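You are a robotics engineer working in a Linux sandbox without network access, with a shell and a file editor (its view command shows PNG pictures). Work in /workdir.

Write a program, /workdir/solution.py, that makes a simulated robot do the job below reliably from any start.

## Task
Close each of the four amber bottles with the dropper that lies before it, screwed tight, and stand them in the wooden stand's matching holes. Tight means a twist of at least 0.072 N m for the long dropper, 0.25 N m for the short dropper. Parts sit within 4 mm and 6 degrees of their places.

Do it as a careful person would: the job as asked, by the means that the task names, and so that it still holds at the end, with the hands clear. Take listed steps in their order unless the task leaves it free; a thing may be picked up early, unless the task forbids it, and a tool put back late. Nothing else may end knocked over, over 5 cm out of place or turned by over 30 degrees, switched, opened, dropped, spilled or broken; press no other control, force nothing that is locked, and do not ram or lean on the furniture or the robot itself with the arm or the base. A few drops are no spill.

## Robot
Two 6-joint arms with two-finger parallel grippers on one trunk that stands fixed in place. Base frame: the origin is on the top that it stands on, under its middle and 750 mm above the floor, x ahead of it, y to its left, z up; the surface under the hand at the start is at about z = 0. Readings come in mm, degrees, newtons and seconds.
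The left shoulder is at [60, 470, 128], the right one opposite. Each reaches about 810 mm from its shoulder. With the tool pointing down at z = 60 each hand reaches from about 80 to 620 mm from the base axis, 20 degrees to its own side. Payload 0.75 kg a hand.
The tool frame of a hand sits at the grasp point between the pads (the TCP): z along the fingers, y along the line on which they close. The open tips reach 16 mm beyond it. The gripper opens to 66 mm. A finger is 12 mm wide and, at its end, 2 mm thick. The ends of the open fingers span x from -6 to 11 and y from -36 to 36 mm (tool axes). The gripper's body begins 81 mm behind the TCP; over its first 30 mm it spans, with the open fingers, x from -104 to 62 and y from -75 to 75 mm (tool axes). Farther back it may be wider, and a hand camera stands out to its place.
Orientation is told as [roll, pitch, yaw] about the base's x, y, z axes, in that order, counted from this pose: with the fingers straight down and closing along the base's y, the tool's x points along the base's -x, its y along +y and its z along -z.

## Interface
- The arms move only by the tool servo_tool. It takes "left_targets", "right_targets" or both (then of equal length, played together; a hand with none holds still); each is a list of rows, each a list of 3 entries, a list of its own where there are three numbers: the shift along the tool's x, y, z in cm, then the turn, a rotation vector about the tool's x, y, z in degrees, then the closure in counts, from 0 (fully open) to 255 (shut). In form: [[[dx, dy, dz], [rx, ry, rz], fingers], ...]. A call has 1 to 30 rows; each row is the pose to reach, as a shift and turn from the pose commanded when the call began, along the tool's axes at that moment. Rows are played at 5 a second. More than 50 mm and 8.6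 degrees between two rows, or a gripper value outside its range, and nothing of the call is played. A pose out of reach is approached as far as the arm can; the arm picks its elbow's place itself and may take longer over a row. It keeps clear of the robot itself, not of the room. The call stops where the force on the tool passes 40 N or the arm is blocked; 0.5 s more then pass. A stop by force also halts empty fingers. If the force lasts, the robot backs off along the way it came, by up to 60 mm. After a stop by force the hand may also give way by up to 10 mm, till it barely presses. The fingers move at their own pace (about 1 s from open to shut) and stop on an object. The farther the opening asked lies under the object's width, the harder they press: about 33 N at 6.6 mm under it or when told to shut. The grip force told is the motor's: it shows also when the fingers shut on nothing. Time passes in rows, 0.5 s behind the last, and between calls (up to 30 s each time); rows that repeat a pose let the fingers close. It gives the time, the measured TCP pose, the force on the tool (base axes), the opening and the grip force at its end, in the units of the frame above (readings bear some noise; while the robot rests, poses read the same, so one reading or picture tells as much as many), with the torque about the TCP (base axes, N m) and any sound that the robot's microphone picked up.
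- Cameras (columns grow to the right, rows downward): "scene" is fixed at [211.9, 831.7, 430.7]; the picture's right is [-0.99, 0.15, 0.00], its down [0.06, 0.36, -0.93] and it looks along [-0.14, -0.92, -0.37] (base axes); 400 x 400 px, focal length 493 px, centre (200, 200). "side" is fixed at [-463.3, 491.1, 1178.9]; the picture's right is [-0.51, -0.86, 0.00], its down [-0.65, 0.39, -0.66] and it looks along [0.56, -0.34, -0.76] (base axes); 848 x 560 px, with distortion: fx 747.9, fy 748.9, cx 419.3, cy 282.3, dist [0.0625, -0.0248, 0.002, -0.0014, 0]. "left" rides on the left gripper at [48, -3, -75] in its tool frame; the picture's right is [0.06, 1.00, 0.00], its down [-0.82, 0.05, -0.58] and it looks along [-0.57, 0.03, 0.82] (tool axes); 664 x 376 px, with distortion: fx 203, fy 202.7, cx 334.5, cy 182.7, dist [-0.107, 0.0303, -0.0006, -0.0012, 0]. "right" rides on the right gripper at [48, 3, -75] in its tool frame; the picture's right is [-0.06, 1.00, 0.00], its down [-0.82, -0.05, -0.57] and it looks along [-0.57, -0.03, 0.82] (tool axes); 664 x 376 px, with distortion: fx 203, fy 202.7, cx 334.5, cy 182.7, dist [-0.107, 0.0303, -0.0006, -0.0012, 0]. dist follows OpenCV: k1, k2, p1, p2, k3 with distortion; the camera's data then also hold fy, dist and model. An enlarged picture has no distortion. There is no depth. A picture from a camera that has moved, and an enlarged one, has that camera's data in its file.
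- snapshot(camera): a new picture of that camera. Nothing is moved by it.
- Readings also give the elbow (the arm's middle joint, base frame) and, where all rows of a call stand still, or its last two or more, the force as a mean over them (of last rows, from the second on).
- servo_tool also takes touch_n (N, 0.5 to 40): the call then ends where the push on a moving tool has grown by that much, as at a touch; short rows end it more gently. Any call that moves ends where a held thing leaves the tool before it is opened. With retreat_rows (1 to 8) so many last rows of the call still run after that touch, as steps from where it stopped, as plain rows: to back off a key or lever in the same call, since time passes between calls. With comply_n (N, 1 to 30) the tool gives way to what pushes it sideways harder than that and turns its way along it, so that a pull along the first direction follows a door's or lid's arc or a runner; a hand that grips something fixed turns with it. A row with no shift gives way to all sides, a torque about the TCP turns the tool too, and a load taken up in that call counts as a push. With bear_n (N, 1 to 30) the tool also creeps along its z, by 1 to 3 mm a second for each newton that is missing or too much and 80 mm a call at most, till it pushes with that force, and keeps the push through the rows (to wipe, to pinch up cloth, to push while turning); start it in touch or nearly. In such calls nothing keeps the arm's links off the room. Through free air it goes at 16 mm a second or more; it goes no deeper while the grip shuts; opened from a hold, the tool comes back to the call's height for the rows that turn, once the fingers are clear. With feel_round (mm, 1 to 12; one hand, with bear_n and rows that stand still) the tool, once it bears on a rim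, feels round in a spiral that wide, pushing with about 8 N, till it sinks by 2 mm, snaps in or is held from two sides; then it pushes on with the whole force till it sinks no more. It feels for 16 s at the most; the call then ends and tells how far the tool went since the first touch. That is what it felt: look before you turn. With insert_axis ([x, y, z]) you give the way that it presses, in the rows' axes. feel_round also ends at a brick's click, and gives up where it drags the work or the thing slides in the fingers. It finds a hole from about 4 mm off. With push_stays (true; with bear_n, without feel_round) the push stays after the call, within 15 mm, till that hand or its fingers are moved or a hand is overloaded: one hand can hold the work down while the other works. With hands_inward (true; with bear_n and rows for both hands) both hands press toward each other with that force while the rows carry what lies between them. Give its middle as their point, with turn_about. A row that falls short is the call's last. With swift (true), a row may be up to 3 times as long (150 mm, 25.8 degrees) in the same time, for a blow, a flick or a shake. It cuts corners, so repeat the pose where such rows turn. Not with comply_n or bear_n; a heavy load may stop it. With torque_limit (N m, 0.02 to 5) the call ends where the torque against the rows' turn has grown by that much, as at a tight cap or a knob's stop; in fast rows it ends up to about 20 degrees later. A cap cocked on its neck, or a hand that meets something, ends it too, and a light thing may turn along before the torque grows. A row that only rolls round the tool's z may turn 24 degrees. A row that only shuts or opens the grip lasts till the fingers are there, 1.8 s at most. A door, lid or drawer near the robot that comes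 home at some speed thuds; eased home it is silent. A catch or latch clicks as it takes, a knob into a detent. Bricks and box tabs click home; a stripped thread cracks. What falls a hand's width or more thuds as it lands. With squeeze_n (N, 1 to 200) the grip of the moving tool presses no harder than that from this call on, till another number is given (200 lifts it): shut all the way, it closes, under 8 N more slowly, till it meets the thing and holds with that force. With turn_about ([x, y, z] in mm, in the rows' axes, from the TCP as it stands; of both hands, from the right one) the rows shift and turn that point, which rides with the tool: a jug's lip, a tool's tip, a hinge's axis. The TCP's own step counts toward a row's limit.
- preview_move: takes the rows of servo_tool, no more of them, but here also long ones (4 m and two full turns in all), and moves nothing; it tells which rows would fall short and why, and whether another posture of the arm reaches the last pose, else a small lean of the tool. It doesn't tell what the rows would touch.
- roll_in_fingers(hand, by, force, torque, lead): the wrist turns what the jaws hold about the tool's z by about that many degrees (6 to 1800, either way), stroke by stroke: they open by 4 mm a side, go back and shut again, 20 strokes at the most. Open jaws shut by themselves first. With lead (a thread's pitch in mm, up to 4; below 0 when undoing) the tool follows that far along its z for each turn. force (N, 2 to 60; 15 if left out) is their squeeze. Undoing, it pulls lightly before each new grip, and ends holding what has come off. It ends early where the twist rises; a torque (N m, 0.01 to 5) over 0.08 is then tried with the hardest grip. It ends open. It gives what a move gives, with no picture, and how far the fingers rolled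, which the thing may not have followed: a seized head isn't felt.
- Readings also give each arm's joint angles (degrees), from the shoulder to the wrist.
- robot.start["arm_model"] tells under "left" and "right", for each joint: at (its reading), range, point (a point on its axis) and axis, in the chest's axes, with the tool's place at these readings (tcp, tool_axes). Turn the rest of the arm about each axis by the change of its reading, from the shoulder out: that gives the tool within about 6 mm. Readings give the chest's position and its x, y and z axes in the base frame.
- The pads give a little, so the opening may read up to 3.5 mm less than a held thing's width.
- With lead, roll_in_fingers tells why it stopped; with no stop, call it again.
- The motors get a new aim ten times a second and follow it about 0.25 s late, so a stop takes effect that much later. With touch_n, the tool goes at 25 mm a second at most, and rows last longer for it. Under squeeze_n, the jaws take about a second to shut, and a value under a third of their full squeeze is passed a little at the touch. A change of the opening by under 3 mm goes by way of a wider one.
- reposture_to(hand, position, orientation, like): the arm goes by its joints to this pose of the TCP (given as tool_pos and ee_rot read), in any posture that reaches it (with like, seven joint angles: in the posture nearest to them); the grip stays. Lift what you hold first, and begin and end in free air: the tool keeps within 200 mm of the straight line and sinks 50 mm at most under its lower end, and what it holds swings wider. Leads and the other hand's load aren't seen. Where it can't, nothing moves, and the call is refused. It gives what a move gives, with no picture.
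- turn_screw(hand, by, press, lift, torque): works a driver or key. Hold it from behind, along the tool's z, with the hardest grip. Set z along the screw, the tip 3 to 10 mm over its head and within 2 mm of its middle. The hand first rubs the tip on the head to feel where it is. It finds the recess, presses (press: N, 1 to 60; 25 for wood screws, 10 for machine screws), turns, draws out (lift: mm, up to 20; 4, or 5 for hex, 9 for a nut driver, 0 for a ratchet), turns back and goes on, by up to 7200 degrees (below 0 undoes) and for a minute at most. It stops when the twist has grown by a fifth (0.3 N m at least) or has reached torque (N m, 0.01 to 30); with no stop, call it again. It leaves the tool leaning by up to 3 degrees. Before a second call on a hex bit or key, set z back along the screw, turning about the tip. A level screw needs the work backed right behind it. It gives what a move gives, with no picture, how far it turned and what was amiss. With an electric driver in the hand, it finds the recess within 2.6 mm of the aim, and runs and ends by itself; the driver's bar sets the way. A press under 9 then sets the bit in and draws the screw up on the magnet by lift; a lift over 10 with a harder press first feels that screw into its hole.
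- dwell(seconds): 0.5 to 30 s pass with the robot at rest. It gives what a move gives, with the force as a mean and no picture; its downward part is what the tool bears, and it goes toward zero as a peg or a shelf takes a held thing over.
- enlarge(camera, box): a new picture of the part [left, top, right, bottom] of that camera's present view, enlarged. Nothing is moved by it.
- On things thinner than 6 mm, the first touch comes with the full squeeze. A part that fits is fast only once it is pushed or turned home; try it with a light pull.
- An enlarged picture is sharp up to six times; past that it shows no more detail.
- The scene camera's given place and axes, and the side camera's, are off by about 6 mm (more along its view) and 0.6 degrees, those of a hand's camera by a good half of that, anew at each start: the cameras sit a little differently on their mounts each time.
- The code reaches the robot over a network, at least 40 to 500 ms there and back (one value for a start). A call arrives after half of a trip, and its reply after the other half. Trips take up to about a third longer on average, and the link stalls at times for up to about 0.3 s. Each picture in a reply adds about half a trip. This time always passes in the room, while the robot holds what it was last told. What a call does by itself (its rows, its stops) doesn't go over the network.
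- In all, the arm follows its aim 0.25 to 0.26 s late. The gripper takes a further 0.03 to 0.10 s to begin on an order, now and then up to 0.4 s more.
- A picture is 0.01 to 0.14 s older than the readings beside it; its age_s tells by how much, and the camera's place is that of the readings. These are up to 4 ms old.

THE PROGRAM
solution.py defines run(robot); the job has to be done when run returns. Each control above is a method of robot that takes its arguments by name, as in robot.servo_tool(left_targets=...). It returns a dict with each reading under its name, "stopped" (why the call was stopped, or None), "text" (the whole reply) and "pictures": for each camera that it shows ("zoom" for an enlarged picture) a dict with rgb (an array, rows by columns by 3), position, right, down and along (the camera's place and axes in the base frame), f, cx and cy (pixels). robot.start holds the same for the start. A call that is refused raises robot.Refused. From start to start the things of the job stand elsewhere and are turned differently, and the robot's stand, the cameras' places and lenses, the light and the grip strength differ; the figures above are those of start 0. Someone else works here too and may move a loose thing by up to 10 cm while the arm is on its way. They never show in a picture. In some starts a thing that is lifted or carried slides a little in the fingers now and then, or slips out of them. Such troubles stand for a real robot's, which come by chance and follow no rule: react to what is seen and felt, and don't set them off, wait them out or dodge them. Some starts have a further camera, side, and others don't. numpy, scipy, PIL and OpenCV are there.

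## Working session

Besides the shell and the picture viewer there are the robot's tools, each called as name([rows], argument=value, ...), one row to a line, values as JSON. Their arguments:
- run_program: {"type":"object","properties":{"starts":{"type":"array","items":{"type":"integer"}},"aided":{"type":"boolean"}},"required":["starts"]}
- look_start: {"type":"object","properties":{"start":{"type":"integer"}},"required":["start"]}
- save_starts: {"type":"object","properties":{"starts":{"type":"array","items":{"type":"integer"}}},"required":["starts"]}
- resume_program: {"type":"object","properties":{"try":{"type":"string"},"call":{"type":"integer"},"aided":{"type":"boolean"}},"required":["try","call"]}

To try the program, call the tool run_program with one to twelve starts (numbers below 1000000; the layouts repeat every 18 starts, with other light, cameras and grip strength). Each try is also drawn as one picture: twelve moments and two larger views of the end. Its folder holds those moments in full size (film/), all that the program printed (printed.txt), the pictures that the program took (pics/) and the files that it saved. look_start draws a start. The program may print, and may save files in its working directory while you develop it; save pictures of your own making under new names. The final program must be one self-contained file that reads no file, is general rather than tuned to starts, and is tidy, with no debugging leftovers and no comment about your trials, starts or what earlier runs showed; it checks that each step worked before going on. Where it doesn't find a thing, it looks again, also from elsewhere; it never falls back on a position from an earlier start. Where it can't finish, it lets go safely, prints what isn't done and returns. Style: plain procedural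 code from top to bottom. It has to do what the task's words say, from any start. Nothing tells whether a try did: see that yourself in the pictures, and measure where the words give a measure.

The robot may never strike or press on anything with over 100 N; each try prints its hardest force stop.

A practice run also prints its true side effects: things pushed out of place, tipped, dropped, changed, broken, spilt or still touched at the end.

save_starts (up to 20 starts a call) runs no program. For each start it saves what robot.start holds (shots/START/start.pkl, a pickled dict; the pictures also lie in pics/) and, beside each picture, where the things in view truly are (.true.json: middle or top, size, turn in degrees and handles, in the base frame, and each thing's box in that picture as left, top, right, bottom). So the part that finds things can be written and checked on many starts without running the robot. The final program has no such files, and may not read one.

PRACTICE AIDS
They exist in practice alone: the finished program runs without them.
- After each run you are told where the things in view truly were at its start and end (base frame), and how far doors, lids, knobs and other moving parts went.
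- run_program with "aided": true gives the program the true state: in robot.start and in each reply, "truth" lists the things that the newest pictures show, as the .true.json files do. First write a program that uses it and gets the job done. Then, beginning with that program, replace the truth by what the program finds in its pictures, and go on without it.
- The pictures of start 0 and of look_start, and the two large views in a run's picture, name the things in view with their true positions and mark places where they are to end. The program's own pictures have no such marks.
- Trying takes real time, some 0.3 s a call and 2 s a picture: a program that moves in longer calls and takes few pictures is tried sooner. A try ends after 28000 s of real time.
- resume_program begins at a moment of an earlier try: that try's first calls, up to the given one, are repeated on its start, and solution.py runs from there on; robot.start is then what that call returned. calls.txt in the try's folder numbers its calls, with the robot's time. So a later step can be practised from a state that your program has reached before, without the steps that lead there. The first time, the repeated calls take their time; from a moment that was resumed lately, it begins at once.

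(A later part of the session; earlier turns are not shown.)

run_program(starts=[143,161,135,139,126,128,130,132,134,136,137,140], aided=true)

```text
start 143: the program ran to its end; ended at 105 s after 50 calls; force stops 0; side effects: none; picture: runs/016_start143/film.png
truly, at the start (base frame, mm): large dropper bottle middle [421.0, 425.0, 56.0], turned -7.0 degrees; slim dropper bottle middle [207.0, 220.0, 29.0], turned -132.0 degrees; squat dropper bottle middle [88.0, -46.0, 28.0], turned 63.0 degrees; squat dropper bottle middle [311.0, -41.0, 28.0], turned -4.0 degrees; long dropper middle [298.0, 366.0, 8.0], turned -112.0 degrees; short dropper middle [307.0, 201.0, 10.0], turned -132.0 degrees; short dropper middle [161.0, 55.0, 10.0], turned -82.0 degrees; short dropper middle [262.0, 36.0, 10.0], turned -134.0 degrees; deodorant cap middle [459.0, 8.0, 100.0], turned -94.0 degrees; roll-on deodorant middle [459.0, 8.0, 57.0], turned -94.0 degrees; perfume cap middle [463.0, 184.0, 159.0], turned -82.0 degrees; perfume bottle middle [463.0, 184.0, 111.0], turned -82.0 degrees; organiser lid middle [493.0, 168.0, 121.0], turned to -0.0 degrees (shut 0.0, open 67.0); swivel mirror middle [546.0, 169.0, 239.0], turned to 124.1 degrees (shut 0.0, open 180.0); organiser top drawer middle [496.0, 169.0, 80.0], slid to 0.0 (shut 0.0, open 140.0); make-up organiser middle [505.0, 168.0, 129.0], turned -90.0 degrees
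truly, at the end (base frame, mm): large dropper bottle middle [421.0, 425.0, 56.0], turned -7.0 degrees; slim dropper bottle middle [207.0, 220.0, 29.0], turned -132.0 degrees; squat dropper bottle middle [88.0, -46.0, 28.0], turned 63.0 degrees; squat dropper bottle middle [311.0, -41.0, 28.0], turned -4.0 degrees; long dropper middle [298.0, 366.0, 8.0], turned -112.0 degrees; short dropper middle [307.0, 201.0, 10.0], turned -132.0 degrees; short dropper middle [161.0, 55.0, 10.0], turned -82.0 degrees; short dropper middle [262.0, 36.0, 10.0], turned -134.0 degrees; wooden bottle stand middle [350.0, -360.0, 12.0], turned -90.0 degrees; glass stirring rod middle [215.0, -500.0, 3.0], turned -82.0 degrees; perfume cap middle [463.0, 184.0, 159.0], turned -82.0 degrees; small beaker middle [350.0, -550.0, 34.0], turned -60.0 degrees; oil pump middle [511.0, -520.0, 183.0], slid to -0.0 (shut 0.0, open 15.0); perfume bottle middle [463.0, 184.0, 111.0], turned -82.0 degrees; organiser lid middle [493.0, 168.0, 121.0], turned to -0.0 degrees (shut 0.0, open 67.0); organiser top drawer middle [496.0, 169.0, 80.0], slid to 0.0 (shut 0.0, open 140.0)
truly, parts that move: organiser lid turns from 0 (shut) to 67 (open) degrees: -0 at the start, -0 to -0 on the way, -0 at the end; swivel mirror turns from 0 (shut) to 180 (open) degrees: 124.1 at the start, 124.1 to 124.1 on the way, 124.1 at the end; organiser top drawer slides from 0 (shut) to 140 (open) mm: 0 at the start, 0 to 0 on the way, 0 at the end; oil pump slides from 0 (shut) to 15 (open) mm: -0 at the start, -0 to -0 on the way, -0 at the end
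  File "solution.py", line 992, in travel
    gaps.append(min(clearance(arm, [forward(arm, q) for q in path[1:-1]], arm.width), 15))
                    ~~~~~~~~~^^^^^^^^^^^^^^^^^^^^^^^^^^^^^^^^^^^^^^^^^^^^^^^^^^^^^^^
  File "solution.py", line 965, in clearance
    cylinders = posts(target)
  File "solution.py", line 949, in posts
    found += [[*carry(thing.pose, -along * Z)[:2], 4, 14] for along in np.arange(5, thing.stem, 8)]
                                                                                    ^^^^^^^^^^
AttributeError: 'types.SimpleNamespace' object has no attribute 'stem'

start 161: the program ran to its end; ended at 124 s after 50 calls; force stops 0; side effects: none; picture: runs/016_start161/film.png
truly, at the start (base frame, mm): large dropper bottle middle [421.0, 425.0, 56.0], turned -7.0 degrees; slim dropper bottle middle [207.0, 220.0, 29.0], turned -132.0 degrees; squat dropper bottle middle [88.0, -46.0, 28.0], turned 63.0 degrees; squat dropper bottle middle [311.0, -41.0, 28.0], turned -4.0 degrees; long dropper middle [298.0, 366.0, 8.0], turned -112.0 degrees; short dropper middle [307.0, 201.0, 10.0], turned -132.0 degrees; short dropper middle [161.0, 55.0, 10.0], turned -82.0 degrees; short dropper middle [262.0, 36.0, 10.0], turned -134.0 degrees; deodorant cap middle [459.0, 8.0, 100.0], turned -94.0 degrees; roll-on deodorant middle [459.0, 8.0, 57.0], turned -94.0 degrees; perfume cap middle [463.0, 184.0, 159.0], turned -82.0 degrees; perfume bottle middle [463.0, 184.0, 111.0], turned -82.0 degrees; organiser lid middle [493.0, 168.0, 121.0], turned to -0.0 degrees (shut 0.0, open 67.0); swivel mirror middle [546.0, 169.0, 239.0], turned to 124.1 degrees (shut 0.0, open 180.0); organiser top drawer middle [496.0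, 169.0, 80.0], slid to 0.0 (shut 0.0, open 140.0); make-up organiser middle [505.0, 168.0, 129.0], turned -90.0 degrees
truly, at the end (base frame, mm): large dropper bottle middle [421.0, 425.0, 56.0], turned -7.0 degrees; slim dropper bottle middle [207.0, 220.0, 29.0], turned -132.0 degrees; squat dropper bottle middle [88.0, -46.0, 28.0], turned 63.0 degrees; squat dropper bottle middle [311.0, -41.0, 28.0], turned -4.0 degrees; long dropper middle [298.0, 366.0, 8.0], turned -112.0 degrees; short dropper middle [307.0, 201.0, 10.0], turned -132.0 degrees; short dropper middle [161.0, 55.0, 10.0], turned -82.0 degrees; short dropper middle [262.0, 36.0, 10.0], turned -134.0 degrees; wooden bottle stand middle [350.0, -360.0, 12.0], turned -90.0 degrees; glass stirring rod middle [215.0, -500.0, 3.0], turned -82.0 degrees; perfume cap middle [463.0, 184.0, 159.0], turned -82.0 degrees; small beaker middle [350.0, -550.0, 34.0], turned -60.0 degrees; oil pump middle [511.0, -520.0, 183.0], slid to -0.0 (shut 0.0, open 15.0); perfume bottle middle [463.0, 184.0, 111.0], turned -82.0 degrees; organiser lid middle [493.0, 168.0, 121.0], turned to -0.0 degrees (shut 0.0, open 67.0); organiser top drawer middle [496.0, 169.0, 80.0], slid to 0.0 (shut 0.0, open 140.0)
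truly, parts that move: organiser lid turns from 0 (shut) to 67 (open) degrees: -0 at the start, -0 to -0 on the way, -0 at the end; swivel mirror turns from 0 (shut) to 180 (open) degrees: 124.1 at the start, 124.1 to 124.1 on the way, 124.1 at the end; organiser top drawer slides from 0 (shut) to 140 (open) mm: 0 at the start, 0 to 0 on the way, 0 at the end; oil pump slides from 0 (shut) to 15 (open) mm: -0 at the start, -0 to -0 on the way, -0 at the end
  File "solution.py", line 992, in travel
    gaps.append(min(clearance(arm, [forward(arm, q) for q in path[1:-1]], arm.width), 15))
                    ~~~~~~~~~^^^^^^^^^^^^^^^^^^^^^^^^^^^^^^^^^^^^^^^^^^^^^^^^^^^^^^^
  File "solution.py", line 965, in clearance
    cylinders = posts(target)
  File "solution.py", line 949, in posts
    found += [[*carry(thing.pose, -along * Z)[:2], 4, 14] for along in np.arange(5, thing.stem, 8)]
                                                                                    ^^^^^^^^^^
AttributeError: 'types.SimpleNamespace' object has no attribute 'stem'

start 135: the program ran to its end; ended at 108 s after 50 calls; force stops 0; side effects: none; picture: runs/016_start135/film.png
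truly, at the start (base frame, mm): large dropper bottle middle [262.0, 491.0, 56.0], turned 52.0 degrees; slim dropper bottle middle [133.0, 103.0, 29.0], turned -131.0 degrees; squat dropper bottle middle [130.0, 272.0, 28.0], turned -13.0 degrees; squat dropper bottle middle [296.0, 110.0, 28.0], turned 34.0 degrees; long dropper middle [250.0, 411.0, 8.0], turned -76.0 degrees; short dropper middle [257.0, 264.0, 10.0], turned -135.0 degrees; short dropper middle [250.0, 180.0, 10.0], turned -91.0 degrees; short dropper middle [397.0, -5.0, 10.0], turned -94.0 degrees; oil pump middle [512.0, -420.0, 183.0], slid to -0.0 (shut 0.0, open 15.0); small beaker middle [350.0, -450.0, 34.0], turned -60.0 degrees; jojoba pump bottle middle [525.0, -420.0, 80.0], turned -90.0 degrees; small funnel middle [448.0, -553.0, 25.0], turned -50.0 degrees; perfume cap middle [463.0, 284.0, 159.0], turned -82.0 degrees; large beaker middle [540.0, -585.0, 48.0], turned 110.0 degrees; swivel mirror middle [546.0, 269.0, 239.0], turned to 124.1 degrees (shut 0.0, open 180.0); perfume bottle middle [463.0, 284.0, 111.0], turned -82.0 degrees
truly, at the end (base frame, mm): large dropper bottle middle [262.0, 491.0, 56.0], turned 52.0 degrees; slim dropper bottle middle [133.0, 103.0, 29.0], turned -131.0 degrees; squat dropper bottle middle [130.0, 272.0, 28.0], turned -13.0 degrees; squat dropper bottle middle [296.0, 110.0, 28.0], turned 34.0 degrees; long dropper middle [250.0, 411.0, 8.0], turned -76.0 degrees; short dropper middle [257.0, 264.0, 10.0], turned -135.0 degrees; short dropper middle [250.0, 180.0, 10.0], turned -91.0 degrees; short dropper middle [397.0, -5.0, 10.0], turned -94.0 degrees; perfume cap middle [463.0, 284.0, 159.0], turned -82.0 degrees; small beaker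 middle [350.0, -450.0, 34.0], turned -60.0 degrees; glass stirring rod middle [215.0, -400.0, 3.0], turned -82.0 degrees; perfume bottle middle [463.0, 284.0, 111.0], turned -82.0 degrees; oil pump middle [512.0, -420.0, 183.0], slid to -0.0 (shut 0.0, open 15.0); organiser lid middle [493.0, 268.0, 121.0], turned to -0.0 degrees (shut 0.0, open 67.0); wooden bottle stand middle [350.0, -260.0, 12.0], turned -90.0 degrees; organiser top drawer middle [496.0, 269.0, 80.0], slid to 0.0 (shut 0.0, open 140.0)
truly, parts that move: oil pump slides from 0 (shut) to 15 (open) mm: -0 at the start, -0 to -0 on the way, -0 at the end; swivel mirror turns from 0 (shut) to 180 (open) degrees: 124.1 at the start, 124.1 to 124.1 on the way, 124.1 at the end; organiser lid turns from 0 (shut) to 67 (open) degrees: -0 at the start, -0 to -0 on the way, -0 at the end; organiser top drawer slides from 0 (shut) to 140 (open) mm: 0 at the start, 0 to 0 on the way, 0 at the end; organiser bottom drawer slides from 0 (shut) to 140 (open) mm: 0 at the start, 0 to 0 on the way, 0 at the end
  File "solution.py", line 992, in travel
    gaps.append(min(clearance(arm, [forward(arm, q) for q in path[1:-1]], arm.width), 15))
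                    ~~~~~~~~~^^^^^^^^^^^^^^^^^^^^^^^^^^^^^^^^^^^^^^^^^^^^^^^^^^^^^^^
  File "solution.py", line 965, in clearance
    cylinders = posts(target)
  File "solution.py", line 949, in posts
    found += [[*carry(thing.pose, -along * Z)[:2], 4, 14] for along in np.arange(5, thing.stem, 8)]
                                                                                    ^^^^^^^^^^
AttributeError: 'types.SimpleNamespace' object has no attribute 'stem'

start 139: the program ran to its end; ended at 121 s after 50 calls; force stops 0; side effects: none; picture: runs/016_start139/film.png
truly, at the start (base frame, mm): large dropper bottle middle [185.0, 246.0, 56.0], turned 177.0 degrees; slim dropper bottle middle [352.0, 447.0, 29.0], turned 161.0 degrees; squat dropper bottle middle [304.0, -90.0, 28.0], turned 112.0 degrees; squat dropper bottle middle [412.0, -29.0, 28.0], turned -124.0 degrees; long dropper middle [248.0, 365.0, 8.0], turned -82.0 degrees; short dropper middle [285.0, 256.0, 10.0], turned -156.0 degrees; short dropper middle [197.0, 55.0, 10.0], turned -82.0 degrees; short dropper middle [332.0, 30.0, 10.0], turned -89.0 degrees; perfume cap middle [513.0, 234.0, 159.0], turned -82.0 degrees; perfume bottle middle [513.0, 234.0, 111.0], turned -82.0 degrees; organiser lid middle [543.0, 218.0, 121.0], turned to -0.0 degrees (shut 0.0, open 67.0); organiser top drawer middle [546.0, 219.0, 80.0], slid to 0.0 (shut 0.0, open 140.0); swivel mirror middle [596.0, 219.0, 239.0], turned to 124.1 degrees (shut 0.0, open 180.0); make-up organiser middle [555.0, 218.0, 129.0], turned -90.0 degrees; deodorant cap middle [509.0, 58.0, 100.0], turned -94.0 degrees; organiser bottom drawer middle [545.0, 219.0, 23.0], slid to 0.0 (shut 0.0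, open 140.0)
truly, at the end (base frame, mm): large dropper bottle middle [185.0, 246.0, 56.0], turned 177.0 degrees; slim dropper bottle middle [352.0, 447.0, 29.0], turned 161.0 degrees; squat dropper bottle middle [304.0, -90.0, 28.0], turned 112.0 degrees; squat dropper bottle middle [412.0, -29.0, 28.0], turned -124.0 degrees; long dropper middle [248.0, 365.0, 8.0], turned -82.0 degrees; short dropper middle [285.0, 256.0, 10.0], turned -156.0 degrees; short dropper middle [197.0, 55.0, 10.0], turned -82.0 degrees; short dropper middle [332.0, 30.0, 10.0], turned -89.0 degrees; glass stirring rod middle [265.0, -450.0, 3.0], turned -82.0 degrees; small beaker middle [400.0, -500.0, 34.0], turned -60.0 degrees; wooden bottle stand middle [400.0, -310.0, 12.0], turned -90.0 degrees; oil pump middle [561.0, -470.0, 183.0], slid to -0.0 (shut 0.0, open 15.0); perfume cap middle [513.0, 234.0, 159.0], turned -82.0 degrees; perfume bottle middle [513.0, 234.0, 111.0], turned -82.0 degrees; organiser lid middle [543.0, 218.0, 121.0], turned to -0.0 degrees (shut 0.0, open 67.0); jojoba pump bottle middle [575.0, -470.0, 80.0], turned -90.0 degrees
truly, parts that move: organiser lid turns from 0 (shut) to 67 (open) degrees: -0 at the start, -0 to -0 on the way, -0 at the end; organiser top drawer slides from 0 (shut) to 140 (open) mm: 0 at the start, 0 to 0 on the way, 0 at the end; swivel mirror turns from 0 (shut) to 180 (open) degrees: 124.1 at the start, 124.1 to 124.1 on the way, 124.1 at the end; organiser bottom drawer slides from 0 (shut) to 140 (open) mm: 0 at the start, 0 to 0 on the way, 0 at the end; oil pump slides from 0 (shut) to 15 (open) mm: -0 at the start, -0 to -0 on the way, -0 at the end
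  File "solution.py", line 992, in travel
    gaps.append(min(clearance(arm, [forward(arm, q) for q in path[1:-1]], arm.width), 15))
                    ~~~~~~~~~^^^^^^^^^^^^^^^^^^^^^^^^^^^^^^^^^^^^^^^^^^^^^^^^^^^^^^^
  File "solution.py", line 965, in clearance
    cylinders = posts(target)
  File "solution.py", line 949, in posts
    found += [[*carry(thing.pose, -along * Z)[:2], 4, 14] for along in np.arange(5, thing.stem, 8)]
                                                                                    ^^^^^^^^^^
AttributeError: 'types.SimpleNamespace' object has no attribute 'stem'

start 126: the program ran to its end; ended at 102 s after 52 calls; force stops 0; side effects: none; picture: runs/016_start126/film.png
truly, at the start (base frame, mm): large dropper bottle middle [65.0, 204.0, 56.0], turned -177.0 degrees; slim dropper bottle middle [284.0, 280.0, 29.0], turned -142.0 degrees; squat dropper bottle middle [217.0, 357.0, 28.0], turned -135.0 degrees; squat dropper bottle middle [132.0, 9.0, 28.0], turned 111.0 degrees; long dropper middle [172.0, 251.0, 8.0], turned -80.0 degrees; short dropper middle [193.0, 118.0, 10.0], turned -137.0 degrees; short dropper middle [294.0, 105.0, 10.0], turned -108.0 degrees; short dropper middle [183.0, -111.0, 10.0], turned -111.0 degrees; oil pump middle [512.0, -520.0, 183.0], slid to -0.0 (shut 0.0, open 15.0); jojoba pump bottle middle [525.0, -520.0, 80.0], turned -90.0 degrees; small beaker middle [350.0, -550.0, 34.0], turned -60.0 degrees; wooden bottle stand middle [350.0, -360.0, 12.0], turned -90.0 degrees; small funnel middle [448.0, -653.0, 25.0], turned -50.0 degrees; perfume cap middle [463.0, 184.0, 159.0], turned -82.0 degrees; glass stirring rod middle [215.0, -500.0, 3.0], turned -82.0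 degrees; perfume bottle middle [463.0, 184.0, 111.0], turned -82.0 degrees
truly, at the end (base frame, mm): large dropper bottle middle [65.0, 204.0, 56.0], turned -177.0 degrees; slim dropper bottle middle [284.0, 280.0, 29.0], turned -142.0 degrees; squat dropper bottle middle [217.0, 357.0, 28.0], turned -135.0 degrees; squat dropper bottle middle [132.0, 9.0, 28.0], turned 111.0 degrees; long dropper middle [172.0, 251.0, 8.0], turned -80.0 degrees; short dropper middle [193.0, 118.0, 10.0], turned -137.0 degrees; short dropper middle [294.0, 105.0, 10.0], turned -108.0 degrees; short dropper middle [183.0, -111.0, 10.0], turned -111.0 degrees; wooden bottle stand middle [350.0, -360.0, 12.0], turned -90.0 degrees; glass stirring rod middle [215.0, -500.0, 3.0], turned -82.0 degrees; small beaker middle [350.0, -550.0, 34.0], turned -60.0 degrees; oil pump middle [512.0, -520.0, 183.0], slid to -0.0 (shut 0.0, open 15.0); perfume cap middle [463.0, 184.0, 159.0], turned -82.0 degrees; jojoba pump bottle middle [525.0, -520.0, 80.0], turned -90.0 degrees; perfume bottle middle [463.0, 184.0, 111.0], turned -82.0 degrees; organiser lid middle [493.0, 168.0, 121.0], turned to -0.0 degrees (shut 0.0, open 67.0)
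truly, parts that move: oil pump slides from 0 (shut) to 15 (open) mm: -0 at the start, -0 to -0 on the way, -0 at the end; organiser lid turns from 0 (shut) to 67 (open) degrees: -0 at the start, -0 to -0 on the way, -0 at the end; swivel mirror turns from 0 (shut) to 180 (open) degrees: 124.1 at the start, 124.1 to 124.1 on the way, 124.1 at the end; organiser top drawer slides from 0 (shut) to 140 (open) mm: 0 at the start, 0 to 0 on the way, 0 at the end
  File "solution.py", line 992, in travel
    gaps.append(min(clearance(arm, [forward(arm, q) for q in path[1:-1]], arm.width), 15))
                    ~~~~~~~~~^^^^^^^^^^^^^^^^^^^^^^^^^^^^^^^^^^^^^^^^^^^^^^^^^^^^^^^
  File "solution.py", line 965, in clearance
    cylinders = posts(target)
  File "solution.py", line 949, in posts
    found += [[*carry(thing.pose, -along * Z)[:2], 4, 14] for along in np.arange(5, thing.stem, 8)]
                                                                                    ^^^^^^^^^^
AttributeError: 'types.SimpleNamespace' object has no attribute 'stem'

start 128: the program ran to its end; ended at 109 s after 52 calls; force stops 0; side effects: none; picture: runs/016_start128/film.png
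truly, at the start (base frame, mm): large dropper bottle middle [186.0, 357.0, 56.0], turned -68.0 degrees; slim dropper bottle middle [332.0, 443.0, 29.0], turned 111.0 degrees; squat dropper bottle middle [177.0, -15.0, 28.0], turned -178.0 degrees; squat dropper bottle middle [385.0, -140.0, 28.0], turned -145.0 degrees; long dropper middle [280.0, 299.0, 8.0], turned -85.0 degrees; short dropper middle [305.0, 228.0, 10.0], turned -127.0 degrees; short dropper middle [253.0, 114.0, 10.0], turned -106.0 degrees; short dropper middle [341.0, -64.0, 10.0], turned -127.0 degrees; deodorant cap middle [459.0, 8.0, 100.0], turned -94.0 degrees; perfume cap middle [463.0, 184.0, 159.0], turned -82.0 degrees; roll-on deodorant middle [459.0, 8.0, 57.0], turned -94.0 degrees; perfume bottle middle [463.0, 184.0, 111.0], turned -82.0 degrees; swivel mirror middle [546.0, 169.0, 239.0], turned to 124.1 degrees (shut 0.0, open 180.0); organiser lid middle [493.0, 168.0, 121.0], turned to -0.0 degrees (shut 0.0, open 67.0); organiser top drawer middle [496.0, 169.0, 80.0], slid to 0.0 (shut 0.0, open 140.0); make-up organiser middle [505.0, 168.0, 129.0], turned -90.0 degrees
truly, at the end (base frame, mm): large dropper bottle middle [186.0, 357.0, 56.0], turned -68.0 degrees; slim dropper bottle middle [332.0, 443.0, 29.0], turned 111.0 degrees; squat dropper bottle middle [177.0, -15.0, 28.0], turned -178.0 degrees; squat dropper bottle middle [385.0, -140.0, 28.0], turned -145.0 degrees; long dropper middle [280.0, 299.0, 8.0], turned -85.0 degrees; short dropper middle [305.0, 228.0, 10.0], turned -127.0 degrees; short dropper middle [253.0, 114.0, 10.0], turned -106.0 degrees; short dropper middle [341.0, -64.0, 10.0], turned -127.0 degrees; wooden bottle stand middle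 [350.0, -360.0, 12.0], turned -90.0 degrees; glass stirring rod middle [215.0, -500.0, 3.0], turned -82.0 degrees; small beaker middle [350.0, -550.0, 34.0], turned -60.0 degrees; perfume cap middle [463.0, 184.0, 159.0], turned -82.0 degrees; oil pump middle [511.0, -520.0, 183.0], slid to -0.0 (shut 0.0, open 15.0); perfume bottle middle [463.0, 184.0, 111.0], turned -82.0 degrees; organiser lid middle [493.0, 168.0, 121.0], turned to -0.0 degrees (shut 0.0, open 67.0); organiser top drawer middle [496.0, 169.0, 80.0], slid to 0.0 (shut 0.0, open 140.0)
truly, parts that move: swivel mirror turns from 0 (shut) to 180 (open) degrees: 124.1 at the start, 124.1 to 124.1 on the way, 124.1 at the end; organiser lid turns from 0 (shut) to 67 (open) degrees: -0 at the start, -0 to -0 on the way, -0 at the end; organiser top drawer slides from 0 (shut) to 140 (open) mm: 0 at the start, 0 to 0 on the way, 0 at the end; oil pump slides from 0 (shut) to 15 (open) mm: -0 at the start, -0 to -0 on the way, -0 at the end
  File "solution.py", line 992, in travel
    gaps.append(min(clearance(arm, [forward(arm, q) for q in path[1:-1]], arm.width), 15))
                    ~~~~~~~~~^^^^^^^^^^^^^^^^^^^^^^^^^^^^^^^^^^^^^^^^^^^^^^^^^^^^^^^
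  File "solution.py", line 965, in clearance
    cylinders = posts(target)
  File "solution.py", line 949, in posts
    found += [[*carry(thing.pose, -along * Z)[:2], 4, 14] for along in np.arange(5, thing.stem, 8)]
                                                                                    ^^^^^^^^^^
AttributeError: 'types.SimpleNamespace' object has no attribute 'stem'

start 130: the program ran to its end; ended at 103 s after 50 calls; force stops 0; side effects: none; picture: runs/016_start130/film.png
truly, at the start (base frame, mm): large dropper bottle middle [179.0, 351.0, 56.0], turned 41.0 degrees; slim dropper bottle middle [189.0, 127.0, 29.0], turned -69.0 degrees; squat dropper bottle middle [203.0, -61.0, 28.0], turned -29.0 degrees; squat dropper bottle middle [293.0, -106.0, 28.0], turned -40.0 degrees; long dropper middle [134.0, 300.0, 8.0], turned -135.0 degrees; short dropper middle [281.0, 212.0, 10.0], turned -112.0 degrees; short dropper middle [270.0, 108.0, 10.0], turned -113.0 degrees; short dropper middle [376.0, -92.0, 10.0], turned -87.0 degrees; deodorant cap middle [459.0, 8.0, 100.0], turned -94.0 degrees; perfume cap middle [463.0, 184.0, 159.0], turned -82.0 degrees; roll-on deodorant middle [459.0, 8.0, 57.0], turned -94.0 degrees; perfume bottle middle [463.0, 184.0, 111.0], turned -82.0 degrees; swivel mirror middle [546.0, 169.0, 239.0], turned to 124.1 degrees (shut 0.0, open 180.0); organiser lid middle [493.0, 168.0, 121.0], turned to -0.0 degrees (shut 0.0, open 67.0); organiser top drawer middle [496.0, 169.0, 80.0], slid to 0.0 (shut 0.0, open 140.0); make-up organiser middle [504.0, 168.0, 129.0], turned -90.0 degrees
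truly, at the end (base frame, mm): large dropper bottle middle [179.0, 351.0, 56.0], turned 41.0 degrees; slim dropper bottle middle [189.0, 127.0, 29.0], turned -69.0 degrees; squat dropper bottle middle [203.0, -61.0, 28.0], turned -29.0 degrees; squat dropper bottle middle [293.0, -106.0, 28.0], turned -40.0 degrees; long dropper middle [134.0, 300.0, 8.0], turned -135.0 degrees; short dropper middle [281.0, 212.0, 10.0], turned -112.0 degrees; short dropper middle [270.0, 108.0, 10.0], turned -113.0 degrees; short dropper middle [376.0, -92.0, 10.0], turned -87.0 degrees; wooden bottle stand middle [350.0, -360.0, 12.0], turned -90.0 degrees; glass stirring rod middle [215.0, -500.0, 3.0], turned -82.0 degrees; small beaker middle [350.0, -550.0, 34.0], turned -60.0 degrees; oil pump middle [512.0, -520.0, 183.0], slid to -0.0 (shut 0.0, open 15.0); jojoba pump bottle middle [525.0, -520.0, 80.0], turned -90.0 degrees; perfume cap middle [463.0, 184.0, 159.0], turned -82.0 degrees; perfume bottle middle [463.0, 184.0, 111.0], turned -82.0 degrees; small funnel middle [448.0, -653.0, 25.0], turned -50.0 degrees
truly, parts that move: swivel mirror turns from 0 (shut) to 180 (open) degrees: 124.1 at the start, 124.1 to 124.1 on the way, 124.1 at the end; organiser lid turns from 0 (shut) to 67 (open) degrees: -0 at the start, -0 to -0 on the way, -0 at the end; organiser top drawer slides from 0 (shut) to 140 (open) mm: 0 at the start, 0 to 0 on the way, 0 at the end; oil pump slides from 0 (shut) to 15 (open) mm: -0 at the start, -0 to -0 on the way, -0 at the end
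  File "solution.py", line 992, in travel
    gaps.append(min(clearance(arm, [forward(arm, q) for q in path[1:-1]], arm.width), 15))
                    ~~~~~~~~~^^^^^^^^^^^^^^^^^^^^^^^^^^^^^^^^^^^^^^^^^^^^^^^^^^^^^^^
  File "solution.py", line 965, in clearance
    cylinders = posts(target)
  File "solution.py", line 949, in posts
    found += [[*carry(thing.pose, -along * Z)[:2], 4, 14] for along in np.arange(5, thing.stem, 8)]
                                                                                    ^^^^^^^^^^
AttributeError: 'types.SimpleNamespace' object has no attribute 'stem'

start 132: the program ran to its end; ended at 107 s after 52 calls; force stops 0; side effects: none; picture: runs/016_start132/film.png
truly, at the start (base frame, mm): large dropper bottle middle [196.0, 395.0, 56.0], turned -168.0 degrees; slim dropper bottle middle [277.0, 443.0, 29.0], turned 1.0 degrees; squat dropper bottle middle [164.0, -18.0, 28.0], turned 63.0 degrees; squat dropper bottle middle [152.0, 49.0, 28.0], turned 165.0 degrees; long dropper middle [227.0, 334.0, 8.0], turned -87.0 degrees; short dropper middle [224.0, 240.0, 10.0], turned -129.0 degrees; short dropper middle [237.0, 92.0, 10.0], turned -105.0 degrees; short dropper middle [195.0, -100.0, 10.0], turned -110.0 degrees; deodorant cap middle [409.0, 8.0, 100.0], turned -94.0 degrees; roll-on deodorant middle [409.0, 8.0, 57.0], turned -94.0 degrees; perfume cap middle [413.0, 184.0, 159.0], turned -82.0 degrees; organiser lid middle [443.0, 168.0, 121.0], turned to -0.0 degrees (shut 0.0, open 67.0); perfume bottle middle [413.0, 184.0, 111.0], turned -82.0 degrees; swivel mirror middle [496.0, 169.0, 239.0], turned to 124.1 degrees (shut 0.0, open 180.0); organiser top drawer middle [446.0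, 169.0, 80.0], slid to 0.0 (shut 0.0, open 140.0); make-up organiser middle [455.0, 168.0, 129.0], turned -90.0 degrees
truly, at the end (base frame, mm): large dropper bottle middle [196.0, 395.0, 56.0], turned -168.0 degrees; slim dropper bottle middle [277.0, 443.0, 29.0], turned 1.0 degrees; squat dropper bottle middle [164.0, -18.0, 28.0], turned 63.0 degrees; squat dropper bottle middle [152.0, 49.0, 28.0], turned 165.0 degrees; long dropper middle [227.0, 334.0, 8.0], turned -87.0 degrees; short dropper middle [224.0, 240.0, 10.0], turned -129.0 degrees; short dropper middle [237.0, 92.0, 10.0], turned -105.0 degrees; short dropper middle [195.0, -100.0, 10.0], turned -110.0 degrees; oil pump middle [461.0, -520.0, 183.0], slid to -0.0 (shut 0.0, open 15.0); wooden bottle stand middle [300.0, -360.0, 12.0], turned -90.0 degrees; perfume cap middle [413.0, 184.0, 159.0], turned -82.0 degrees; small beaker middle [300.0, -550.0, 34.0], turned -60.0 degrees; glass stirring rod middle [165.0, -500.0, 3.0], turned -82.0 degrees; perfume bottle middle [413.0, 184.0, 111.0], turned -82.0 degrees; jojoba pump bottle middle [475.0, -520.0, 80.0], turned -90.0 degrees; organiser lid middle [443.0, 168.0, 121.0], turned to -0.0 degrees (shut 0.0, open 67.0)
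truly, parts that move: organiser lid turns from 0 (shut) to 67 (open) degrees: -0 at the start, -0 to -0 on the way, -0 at the end; swivel mirror turns from 0 (shut) to 180 (open) degrees: 124.1 at the start, 124.1 to 124.1 on the way, 124.1 at the end; organiser top drawer slides from 0 (shut) to 140 (open) mm: 0 at the start, 0 to 0 on the way, 0 at the end; oil pump slides from 0 (shut) to 15 (open) mm: -0 at the start, -0 to -0 on the way, -0 at the end
  File "solution.py", line 992, in travel
    gaps.append(min(clearance(arm, [forward(arm, q) for q in path[1:-1]], arm.width), 15))
                    ~~~~~~~~~^^^^^^^^^^^^^^^^^^^^^^^^^^^^^^^^^^^^^^^^^^^^^^^^^^^^^^^
  File "solution.py", line 965, in clearance
    cylinders = posts(target)
  File "solution.py", line 949, in posts
    found += [[*carry(thing.pose, -along * Z)[:2], 4, 14] for along in np.arange(5, thing.stem, 8)]
                                                                                    ^^^^^^^^^^
AttributeError: 'types.SimpleNamespace' object has no attribute 'stem'

start 134: the program ran to its end; ended at 105 s after 50 calls; force stops 0; side effects: none; picture: runs/016_start134/film.png
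truly, at the start (base frame, mm): large dropper bottle middle [255.0, 432.0, 56.0], turned 7.0 degrees; slim dropper bottle middle [65.0, 278.0, 29.0], turned 47.0 degrees; squat dropper bottle middle [83.0, 54.0, 28.0], turned -139.0 degrees; squat dropper bottle middle [119.0, -148.0, 28.0], turned -115.0 degrees; long dropper middle [228.0, 318.0, 8.0], turned -73.0 degrees; short dropper middle [214.0, 158.0, 10.0], turned -85.0 degrees; short dropper middle [171.0, 61.0, 10.0], turned -90.0 degrees; short dropper middle [136.0, -94.0, 10.0], turned -133.0 degrees; deodorant cap middle [409.0, 8.0, 100.0], turned -94.0 degrees; roll-on deodorant middle [409.0, 8.0, 57.0], turned -94.0 degrees; perfume cap middle [413.0, 184.0, 159.0], turned -82.0 degrees; organiser lid middle [443.0, 168.0, 121.0], turned to -0.0 degrees (shut 0.0, open 67.0); perfume bottle middle [413.0, 184.0, 111.0], turned -82.0 degrees; organiser top drawer middle [446.0, 169.0, 80.0], slid to 0.0 (shut 0.0, open 140.0); swivel mirror middle [496.0, 169.0, 239.0], turned to 124.1 degrees (shut 0.0, open 180.0); make-up organiser middle [454.0, 168.0, 129.0], turned -90.0 degrees
truly, at the end (base frame, mm): large dropper bottle middle [255.0, 432.0, 56.0], turned 7.0 degrees; slim dropper bottle middle [65.0, 278.0, 29.0], turned 47.0 degrees; squat dropper bottle middle [83.0, 54.0, 28.0], turned -139.0 degrees; squat dropper bottle middle [119.0, -148.0, 28.0], turned -115.0 degrees; long dropper middle [228.0, 318.0, 8.0], turned -73.0 degrees; short dropper middle [214.0, 158.0, 10.0], turned -85.0 degrees; short dropper middle [171.0, 61.0, 10.0], turned -90.0 degrees; short dropper middle [136.0, -94.0, 10.0], turned -133.0 degrees; oil pump middle [462.0, -520.0, 183.0], slid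 to -0.0 (shut 0.0, open 15.0); wooden bottle stand middle [300.0, -360.0, 12.0], turned -90.0 degrees; perfume cap middle [413.0, 184.0, 159.0], turned -82.0 degrees; perfume bottle middle [413.0, 184.0, 111.0], turned -82.0 degrees; small beaker middle [300.0, -550.0, 34.0], turned -60.0 degrees; glass stirring rod middle [165.0, -500.0, 3.0], turned -82.0 degrees; organiser lid middle [443.0, 168.0, 121.0], turned to -0.0 degrees (shut 0.0, open 67.0); jojoba pump bottle middle [475.0, -520.0, 80.0], turned -90.0 degrees
truly, parts that move: organiser lid turns from 0 (shut) to 67 (open) degrees: -0 at the start, -0 to -0 on the way, -0 at the end; organiser top drawer slides from 0 (shut) to 140 (open) mm: 0 at the start, 0 to 0 on the way, 0 at the end; swivel mirror turns from 0 (shut) to 180 (open) degrees: 124.1 at the start, 124.1 to 124.1 on the way, 124.1 at the end; oil pump slides from 0 (shut) to 15 (open) mm: -0 at the start, -0 to -0 on the way, -0 at the end
  File "solution.py", line 992, in travel
    gaps.append(min(clearance(arm, [forward(arm, q) for q in path[1:-1]], arm.width), 15))
                    ~~~~~~~~~^^^^^^^^^^^^^^^^^^^^^^^^^^^^^^^^^^^^^^^^^^^^^^^^^^^^^^^
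  File "solution.py", line 965, in clearance
    cylinders = posts(target)
  File "solution.py", line 949, in posts
    found += [[*carry(thing.pose, -along * Z)[:2], 4, 14] for along in np.arange(5, thing.stem, 8)]
                                                                                    ^^^^^^^^^^
AttributeError: 'types.SimpleNamespace' object has no attribute 'stem'

start 136: the program ran to its end; ended at 101 s after 48 calls; force stops 0; side effects: none; picture: runs/016_start136/film.png
truly, at the start (base frame, mm): large dropper bottle middle [132.0, 72.0, 56.0], turned -143.0 degrees; slim dropper bottle middle [216.0, 175.0, 29.0], turned 126.0 degrees; squat dropper bottle middle [265.0, 3.0, 28.0], turned 32.0 degrees; squat dropper bottle middle [403.0, 15.0, 28.0], turned 51.0 degrees; long dropper middle [187.0, 250.0, 8.0], turned -77.0 degrees; short dropper middle [330.0, 274.0, 10.0], turned -135.0 degrees; short dropper middle [384.0, 153.0, 10.0], turned -127.0 degrees; short dropper middle [355.0, 58.0, 10.0], turned -68.0 degrees; perfume cap middle [513.0, 234.0, 159.0], turned -82.0 degrees; deodorant cap middle [509.0, 58.0, 100.0], turned -94.0 degrees; perfume bottle middle [513.0, 234.0, 111.0], turned -82.0 degrees; roll-on deodorant middle [509.0, 58.0, 57.0], turned -94.0 degrees; organiser lid middle [543.0, 218.0, 121.0], turned to -0.0 degrees (shut 0.0, open 67.0); organiser top drawer middle [546.0, 219.0, 80.0], slid to 0.0 (shut 0.0, open 140.0); swivel mirror middle [596.0, 219.0, 239.0], turned to 124.1 degrees (shut 0.0, open 180.0); wooden bottle stand middle [400.0, -310.0, 12.0], turned -90.0 degrees
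truly, at the end (base frame, mm): large dropper bottle middle [132.0, 72.0, 56.0], turned -143.0 degrees; slim dropper bottle middle [216.0, 175.0, 29.0], turned 126.0 degrees; squat dropper bottle middle [265.0, 3.0, 28.0], turned 32.0 degrees; squat dropper bottle middle [403.0, 15.0, 28.0], turned 51.0 degrees; long dropper middle [187.0, 250.0, 8.0], turned -77.0 degrees; short dropper middle [330.0, 274.0, 10.0], turned -135.0 degrees; short dropper middle [384.0, 153.0, 10.0], turned -127.0 degrees; short dropper middle [355.0, 58.0, 10.0], turned -68.0 degrees; glass stirring rod middle [265.0, -450.0, 3.0], turned -82.0 degrees; perfume cap middle [513.0, 234.0, 159.0], turned -82.0 degrees; perfume bottle middle [513.0, 234.0, 111.0], turned -82.0 degrees; small beaker middle [400.0, -500.0, 34.0], turned -60.0 degrees; wooden bottle stand middle [400.0, -310.0, 12.0], turned -90.0 degrees; organiser lid middle [543.0, 218.0, 121.0], turned to -0.0 degrees (shut 0.0, open 67.0); oil pump middle [562.0, -470.0, 183.0], slid to -0.0 (shut 0.0, open 15.0); organiser top drawer middle [546.0, 219.0, 80.0], slid to 0.0 (shut 0.0, open 140.0)
truly, parts that move: organiser lid turns from 0 (shut) to 67 (open) degrees: -0 at the start, -0 to -0 on the way, -0 at the end; organiser top drawer slides from 0 (shut) to 140 (open) mm: 0 at the start, 0 to 0 on the way, 0 at the end; swivel mirror turns from 0 (shut) to 180 (open) degrees: 124.1 at the start, 124.1 to 124.1 on the way, 124.1 at the end; oil pump slides from 0 (shut) to 15 (open) mm: -0 at the start, -0 to -0 on the way, -0 at the end; organiser bottom drawer slides from 0 (shut) to 140 (open) mm: 0 at the start, 0 to 0 on the way, 0 at the end
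  File "solution.py", line 992, in travel
    gaps.append(min(clearance(arm, [forward(arm, q) for q in path[1:-1]], arm.width), 15))
                    ~~~~~~~~~^^^^^^^^^^^^^^^^^^^^^^^^^^^^^^^^^^^^^^^^^^^^^^^^^^^^^^^
  File "solution.py", line 965, in clearance
    cylinders = posts(target)
  File "solution.py", line 949, in posts
    found += [[*carry(thing.pose, -along * Z)[:2], 4, 14] for along in np.arange(5, thing.stem, 8)]
                                                                                    ^^^^^^^^^^
AttributeError: 'types.SimpleNamespace' object has no attribute 'stem'

start 137: the program ran to its end; ended at 99 s after 50 calls; force stops 0; side effects: none; picture: runs/016_start137/film.png
truly, at the start (base frame, mm): large dropper bottle middle [347.0, 448.0, 56.0], turned -30.0 degrees; slim dropper bottle middle [214.0, 166.0, 29.0], turned 76.0 degrees; squat dropper bottle middle [403.0, 116.0, 28.0], turned 146.0 degrees; squat dropper bottle middle [164.0, 174.0, 28.0], turned -2.0 degrees; long dropper middle [296.0, 398.0, 8.0], turned -124.0 degrees; short dropper middle [360.0, 251.0, 10.0], turned -139.0 degrees; short dropper middle [312.0, 166.0, 10.0], turned -98.0 degrees; short dropper middle [328.0, 8.0, 10.0], turned -78.0 degrees; oil pump middle [562.0, -470.0, 183.0], slid to -0.0 (shut 0.0, open 15.0); small beaker middle [400.0, -500.0, 34.0], turned -60.0 degrees; jojoba pump bottle middle [575.0, -470.0, 80.0], turned -90.0 degrees; glass stirring rod middle [265.0, -450.0, 3.0], turned -82.0 degrees; wooden bottle stand middle [400.0, -310.0, 12.0], turned -90.0 degrees; small funnel middle [498.0, -603.0, 25.0], turned -50.0 degrees; large beaker middle [590.0, -635.0, 48.0], turned 110.0 degrees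; kitchen scale middle [315.0, -690.0, 9.0], turned -90.0 degrees
truly, at the end (base frame, mm): large dropper bottle middle [347.0, 448.0, 56.0], turned -30.0 degrees; slim dropper bottle middle [214.0, 166.0, 29.0], turned 76.0 degrees; squat dropper bottle middle [403.0, 116.0, 28.0], turned 146.0 degrees; squat dropper bottle middle [164.0, 174.0, 28.0], turned -2.0 degrees; long dropper middle [296.0, 398.0, 8.0], turned -124.0 degrees; short dropper middle [360.0, 251.0, 10.0], turned -139.0 degrees; short dropper middle [312.0, 166.0, 10.0], turned -98.0 degrees; short dropper middle [328.0, 8.0, 10.0], turned -78.0 degrees; glass stirring rod middle [265.0, -450.0, 3.0], turned -82.0 degrees; small beaker middle [400.0, -500.0, 34.0], turned -60.0 degrees; wooden bottle stand middle [400.0, -310.0, 12.0], turned -90.0 degrees; perfume cap middle [513.0, 234.0, 159.0], turned -82.0 degrees; oil pump middle [562.0, -470.0, 183.0], slid to -0.0 (shut 0.0, open 15.0); perfume bottle middle [513.0, 234.0, 111.0], turned -82.0 degrees; organiser lid middle [543.0, 218.0, 121.0], turned to -0.0 degrees (shut 0.0, open 67.0); organiser top drawer middle [546.0, 219.0, 80.0], slid to 0.0 (shut 0.0, open 140.0)
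truly, parts that move: oil pump slides from 0 (shut) to 15 (open) mm: -0 at the start, -0 to -0 on the way, -0 at the end; organiser lid turns from 0 (shut) to 67 (open) degrees: -0 at the start, -0 to -0 on the way, -0 at the end; swivel mirror turns from 0 (shut) to 180 (open) degrees: 124.1 at the start, 124.1 to 124.1 on the way, 124.1 at the end; organiser top drawer slides from 0 (shut) to 140 (open) mm: 0 at the start, 0 to 0 on the way, 0 at the end; organiser bottom drawer slides from 0 (shut) to 140 (open) mm: 0 at the start, 0 to 0 on the way, 0 at the end
  File "solution.py", line 992, in travel
    gaps.append(min(clearance(arm, [forward(arm, q) for q in path[1:-1]], arm.width), 15))
                    ~~~~~~~~~^^^^^^^^^^^^^^^^^^^^^^^^^^^^^^^^^^^^^^^^^^^^^^^^^^^^^^^
  File "solution.py", line 965, in clearance
    cylinders = posts(target)
  File "solution.py", line 949, in posts
    found += [[*carry(thing.pose, -along * Z)[:2], 4, 14] for along in np.arange(5, thing.stem, 8)]
                                                                                    ^^^^^^^^^^
AttributeError: 'types.SimpleNamespace' object has no attribute 'stem'

start 140: the program ran to its end; ended at 115 s after 50 calls; force stops 0; side effects: none; picture: runs/016_start140/film.png
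truly, at the start (base frame, mm): large dropper bottle middle [256.0, 440.0, 56.0], turned -116.0 degrees; slim dropper bottle middle [361.0, 2.0, 29.0], turned -122.0 degrees; squat dropper bottle middle [335.0, -59.0, 28.0], turned -51.0 degrees; squat dropper bottle middle [148.0, -60.0, 28.0], turned 157.0 degrees; long dropper middle [229.0, 363.0, 8.0], turned -123.0 degrees; short dropper middle [226.0, 217.0, 10.0], turned -109.0 degrees; short dropper middle [316.0, 121.0, 10.0], turned -106.0 degrees; short dropper middle [255.0, -60.0, 10.0], turned -83.0 degrees; perfume cap middle [463.0, 234.0, 159.0], turned -82.0 degrees; deodorant cap middle [459.0, 58.0, 100.0], turned -94.0 degrees; perfume bottle middle [463.0, 234.0, 111.0], turned -82.0 degrees; organiser lid middle [493.0, 218.0, 121.0], turned to -0.0 degrees (shut 0.0, open 67.0); swivel mirror middle [546.0, 219.0, 239.0], turned to 124.1 degrees (shut 0.0, open 180.0); roll-on deodorant middle [459.0, 58.0, 57.0], turned -94.0 degrees; organiser top drawer middle [496.0, 219.0, 80.0], slid to 0.0 (shut 0.0, open 140.0); make-up organiser middle [504.0, 218.0, 129.0], turned -90.0 degrees
truly, at the end (base frame, mm): large dropper bottle middle [256.0, 440.0, 56.0], turned -116.0 degrees; slim dropper bottle middle [361.0, 2.0, 29.0], turned -122.0 degrees; squat dropper bottle middle [335.0, -59.0, 28.0], turned -51.0 degrees; squat dropper bottle middle [148.0, -60.0, 28.0], turned 157.0 degrees; long dropper middle [229.0, 363.0, 8.0], turned -123.0 degrees; short dropper middle [226.0, 217.0, 10.0], turned -109.0 degrees; short dropper middle [316.0, 121.0, 10.0], turned -106.0 degrees; short dropper middle [255.0, -60.0, 10.0], turned -83.0 degrees; glass stirring rod middle [215.0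, -450.0, 3.0], turned -82.0 degrees; small beaker middle [350.0, -500.0, 34.0], turned -60.0 degrees; perfume cap middle [463.0, 234.0, 159.0], turned -82.0 degrees; oil pump middle [512.0, -470.0, 183.0], slid to -0.0 (shut 0.0, open 15.0); wooden bottle stand middle [350.0, -310.0, 12.0], turned -90.0 degrees; perfume bottle middle [463.0, 234.0, 111.0], turned -82.0 degrees; organiser lid middle [493.0, 218.0, 121.0], turned to -0.0 degrees (shut 0.0, open 67.0); organiser top drawer middle [496.0, 219.0, 80.0], slid to 0.0 (shut 0.0, open 140.0)
truly, parts that move: organiser lid turns from 0 (shut) to 67 (open) degrees: -0 at the start, -0 to -0 on the way, -0 at the end; swivel mirror turns from 0 (shut) to 180 (open) degrees: 124.1 at the start, 124.1 to 124.1 on the way, 124.1 at the end; organiser top drawer slides from 0 (shut) to 140 (open) mm: 0 at the start, 0 to 0 on the way, 0 at the end; oil pump slides from 0 (shut) to 15 (open) mm: -0 at the start, -0 to -0 on the way, -0 at the end
  File "solution.py", line 992, in travel
    gaps.append(min(clearance(arm, [forward(arm, q) for q in path[1:-1]], arm.width), 15))
                    ~~~~~~~~~^^^^^^^^^^^^^^^^^^^^^^^^^^^^^^^^^^^^^^^^^^^^^^^^^^^^^^^
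  File "solution.py", line 965, in clearance
    cylinders = posts(target)
  File "solution.py", line 949, in posts
    found += [[*carry(thing.pose, -along * Z)[:2], 4, 14] for along in np.arange(5, thing.stem, 8)]
                                                                                    ^^^^^^^^^^
AttributeError: 'types.SimpleNamespace' object has no attribute 'stem'
```

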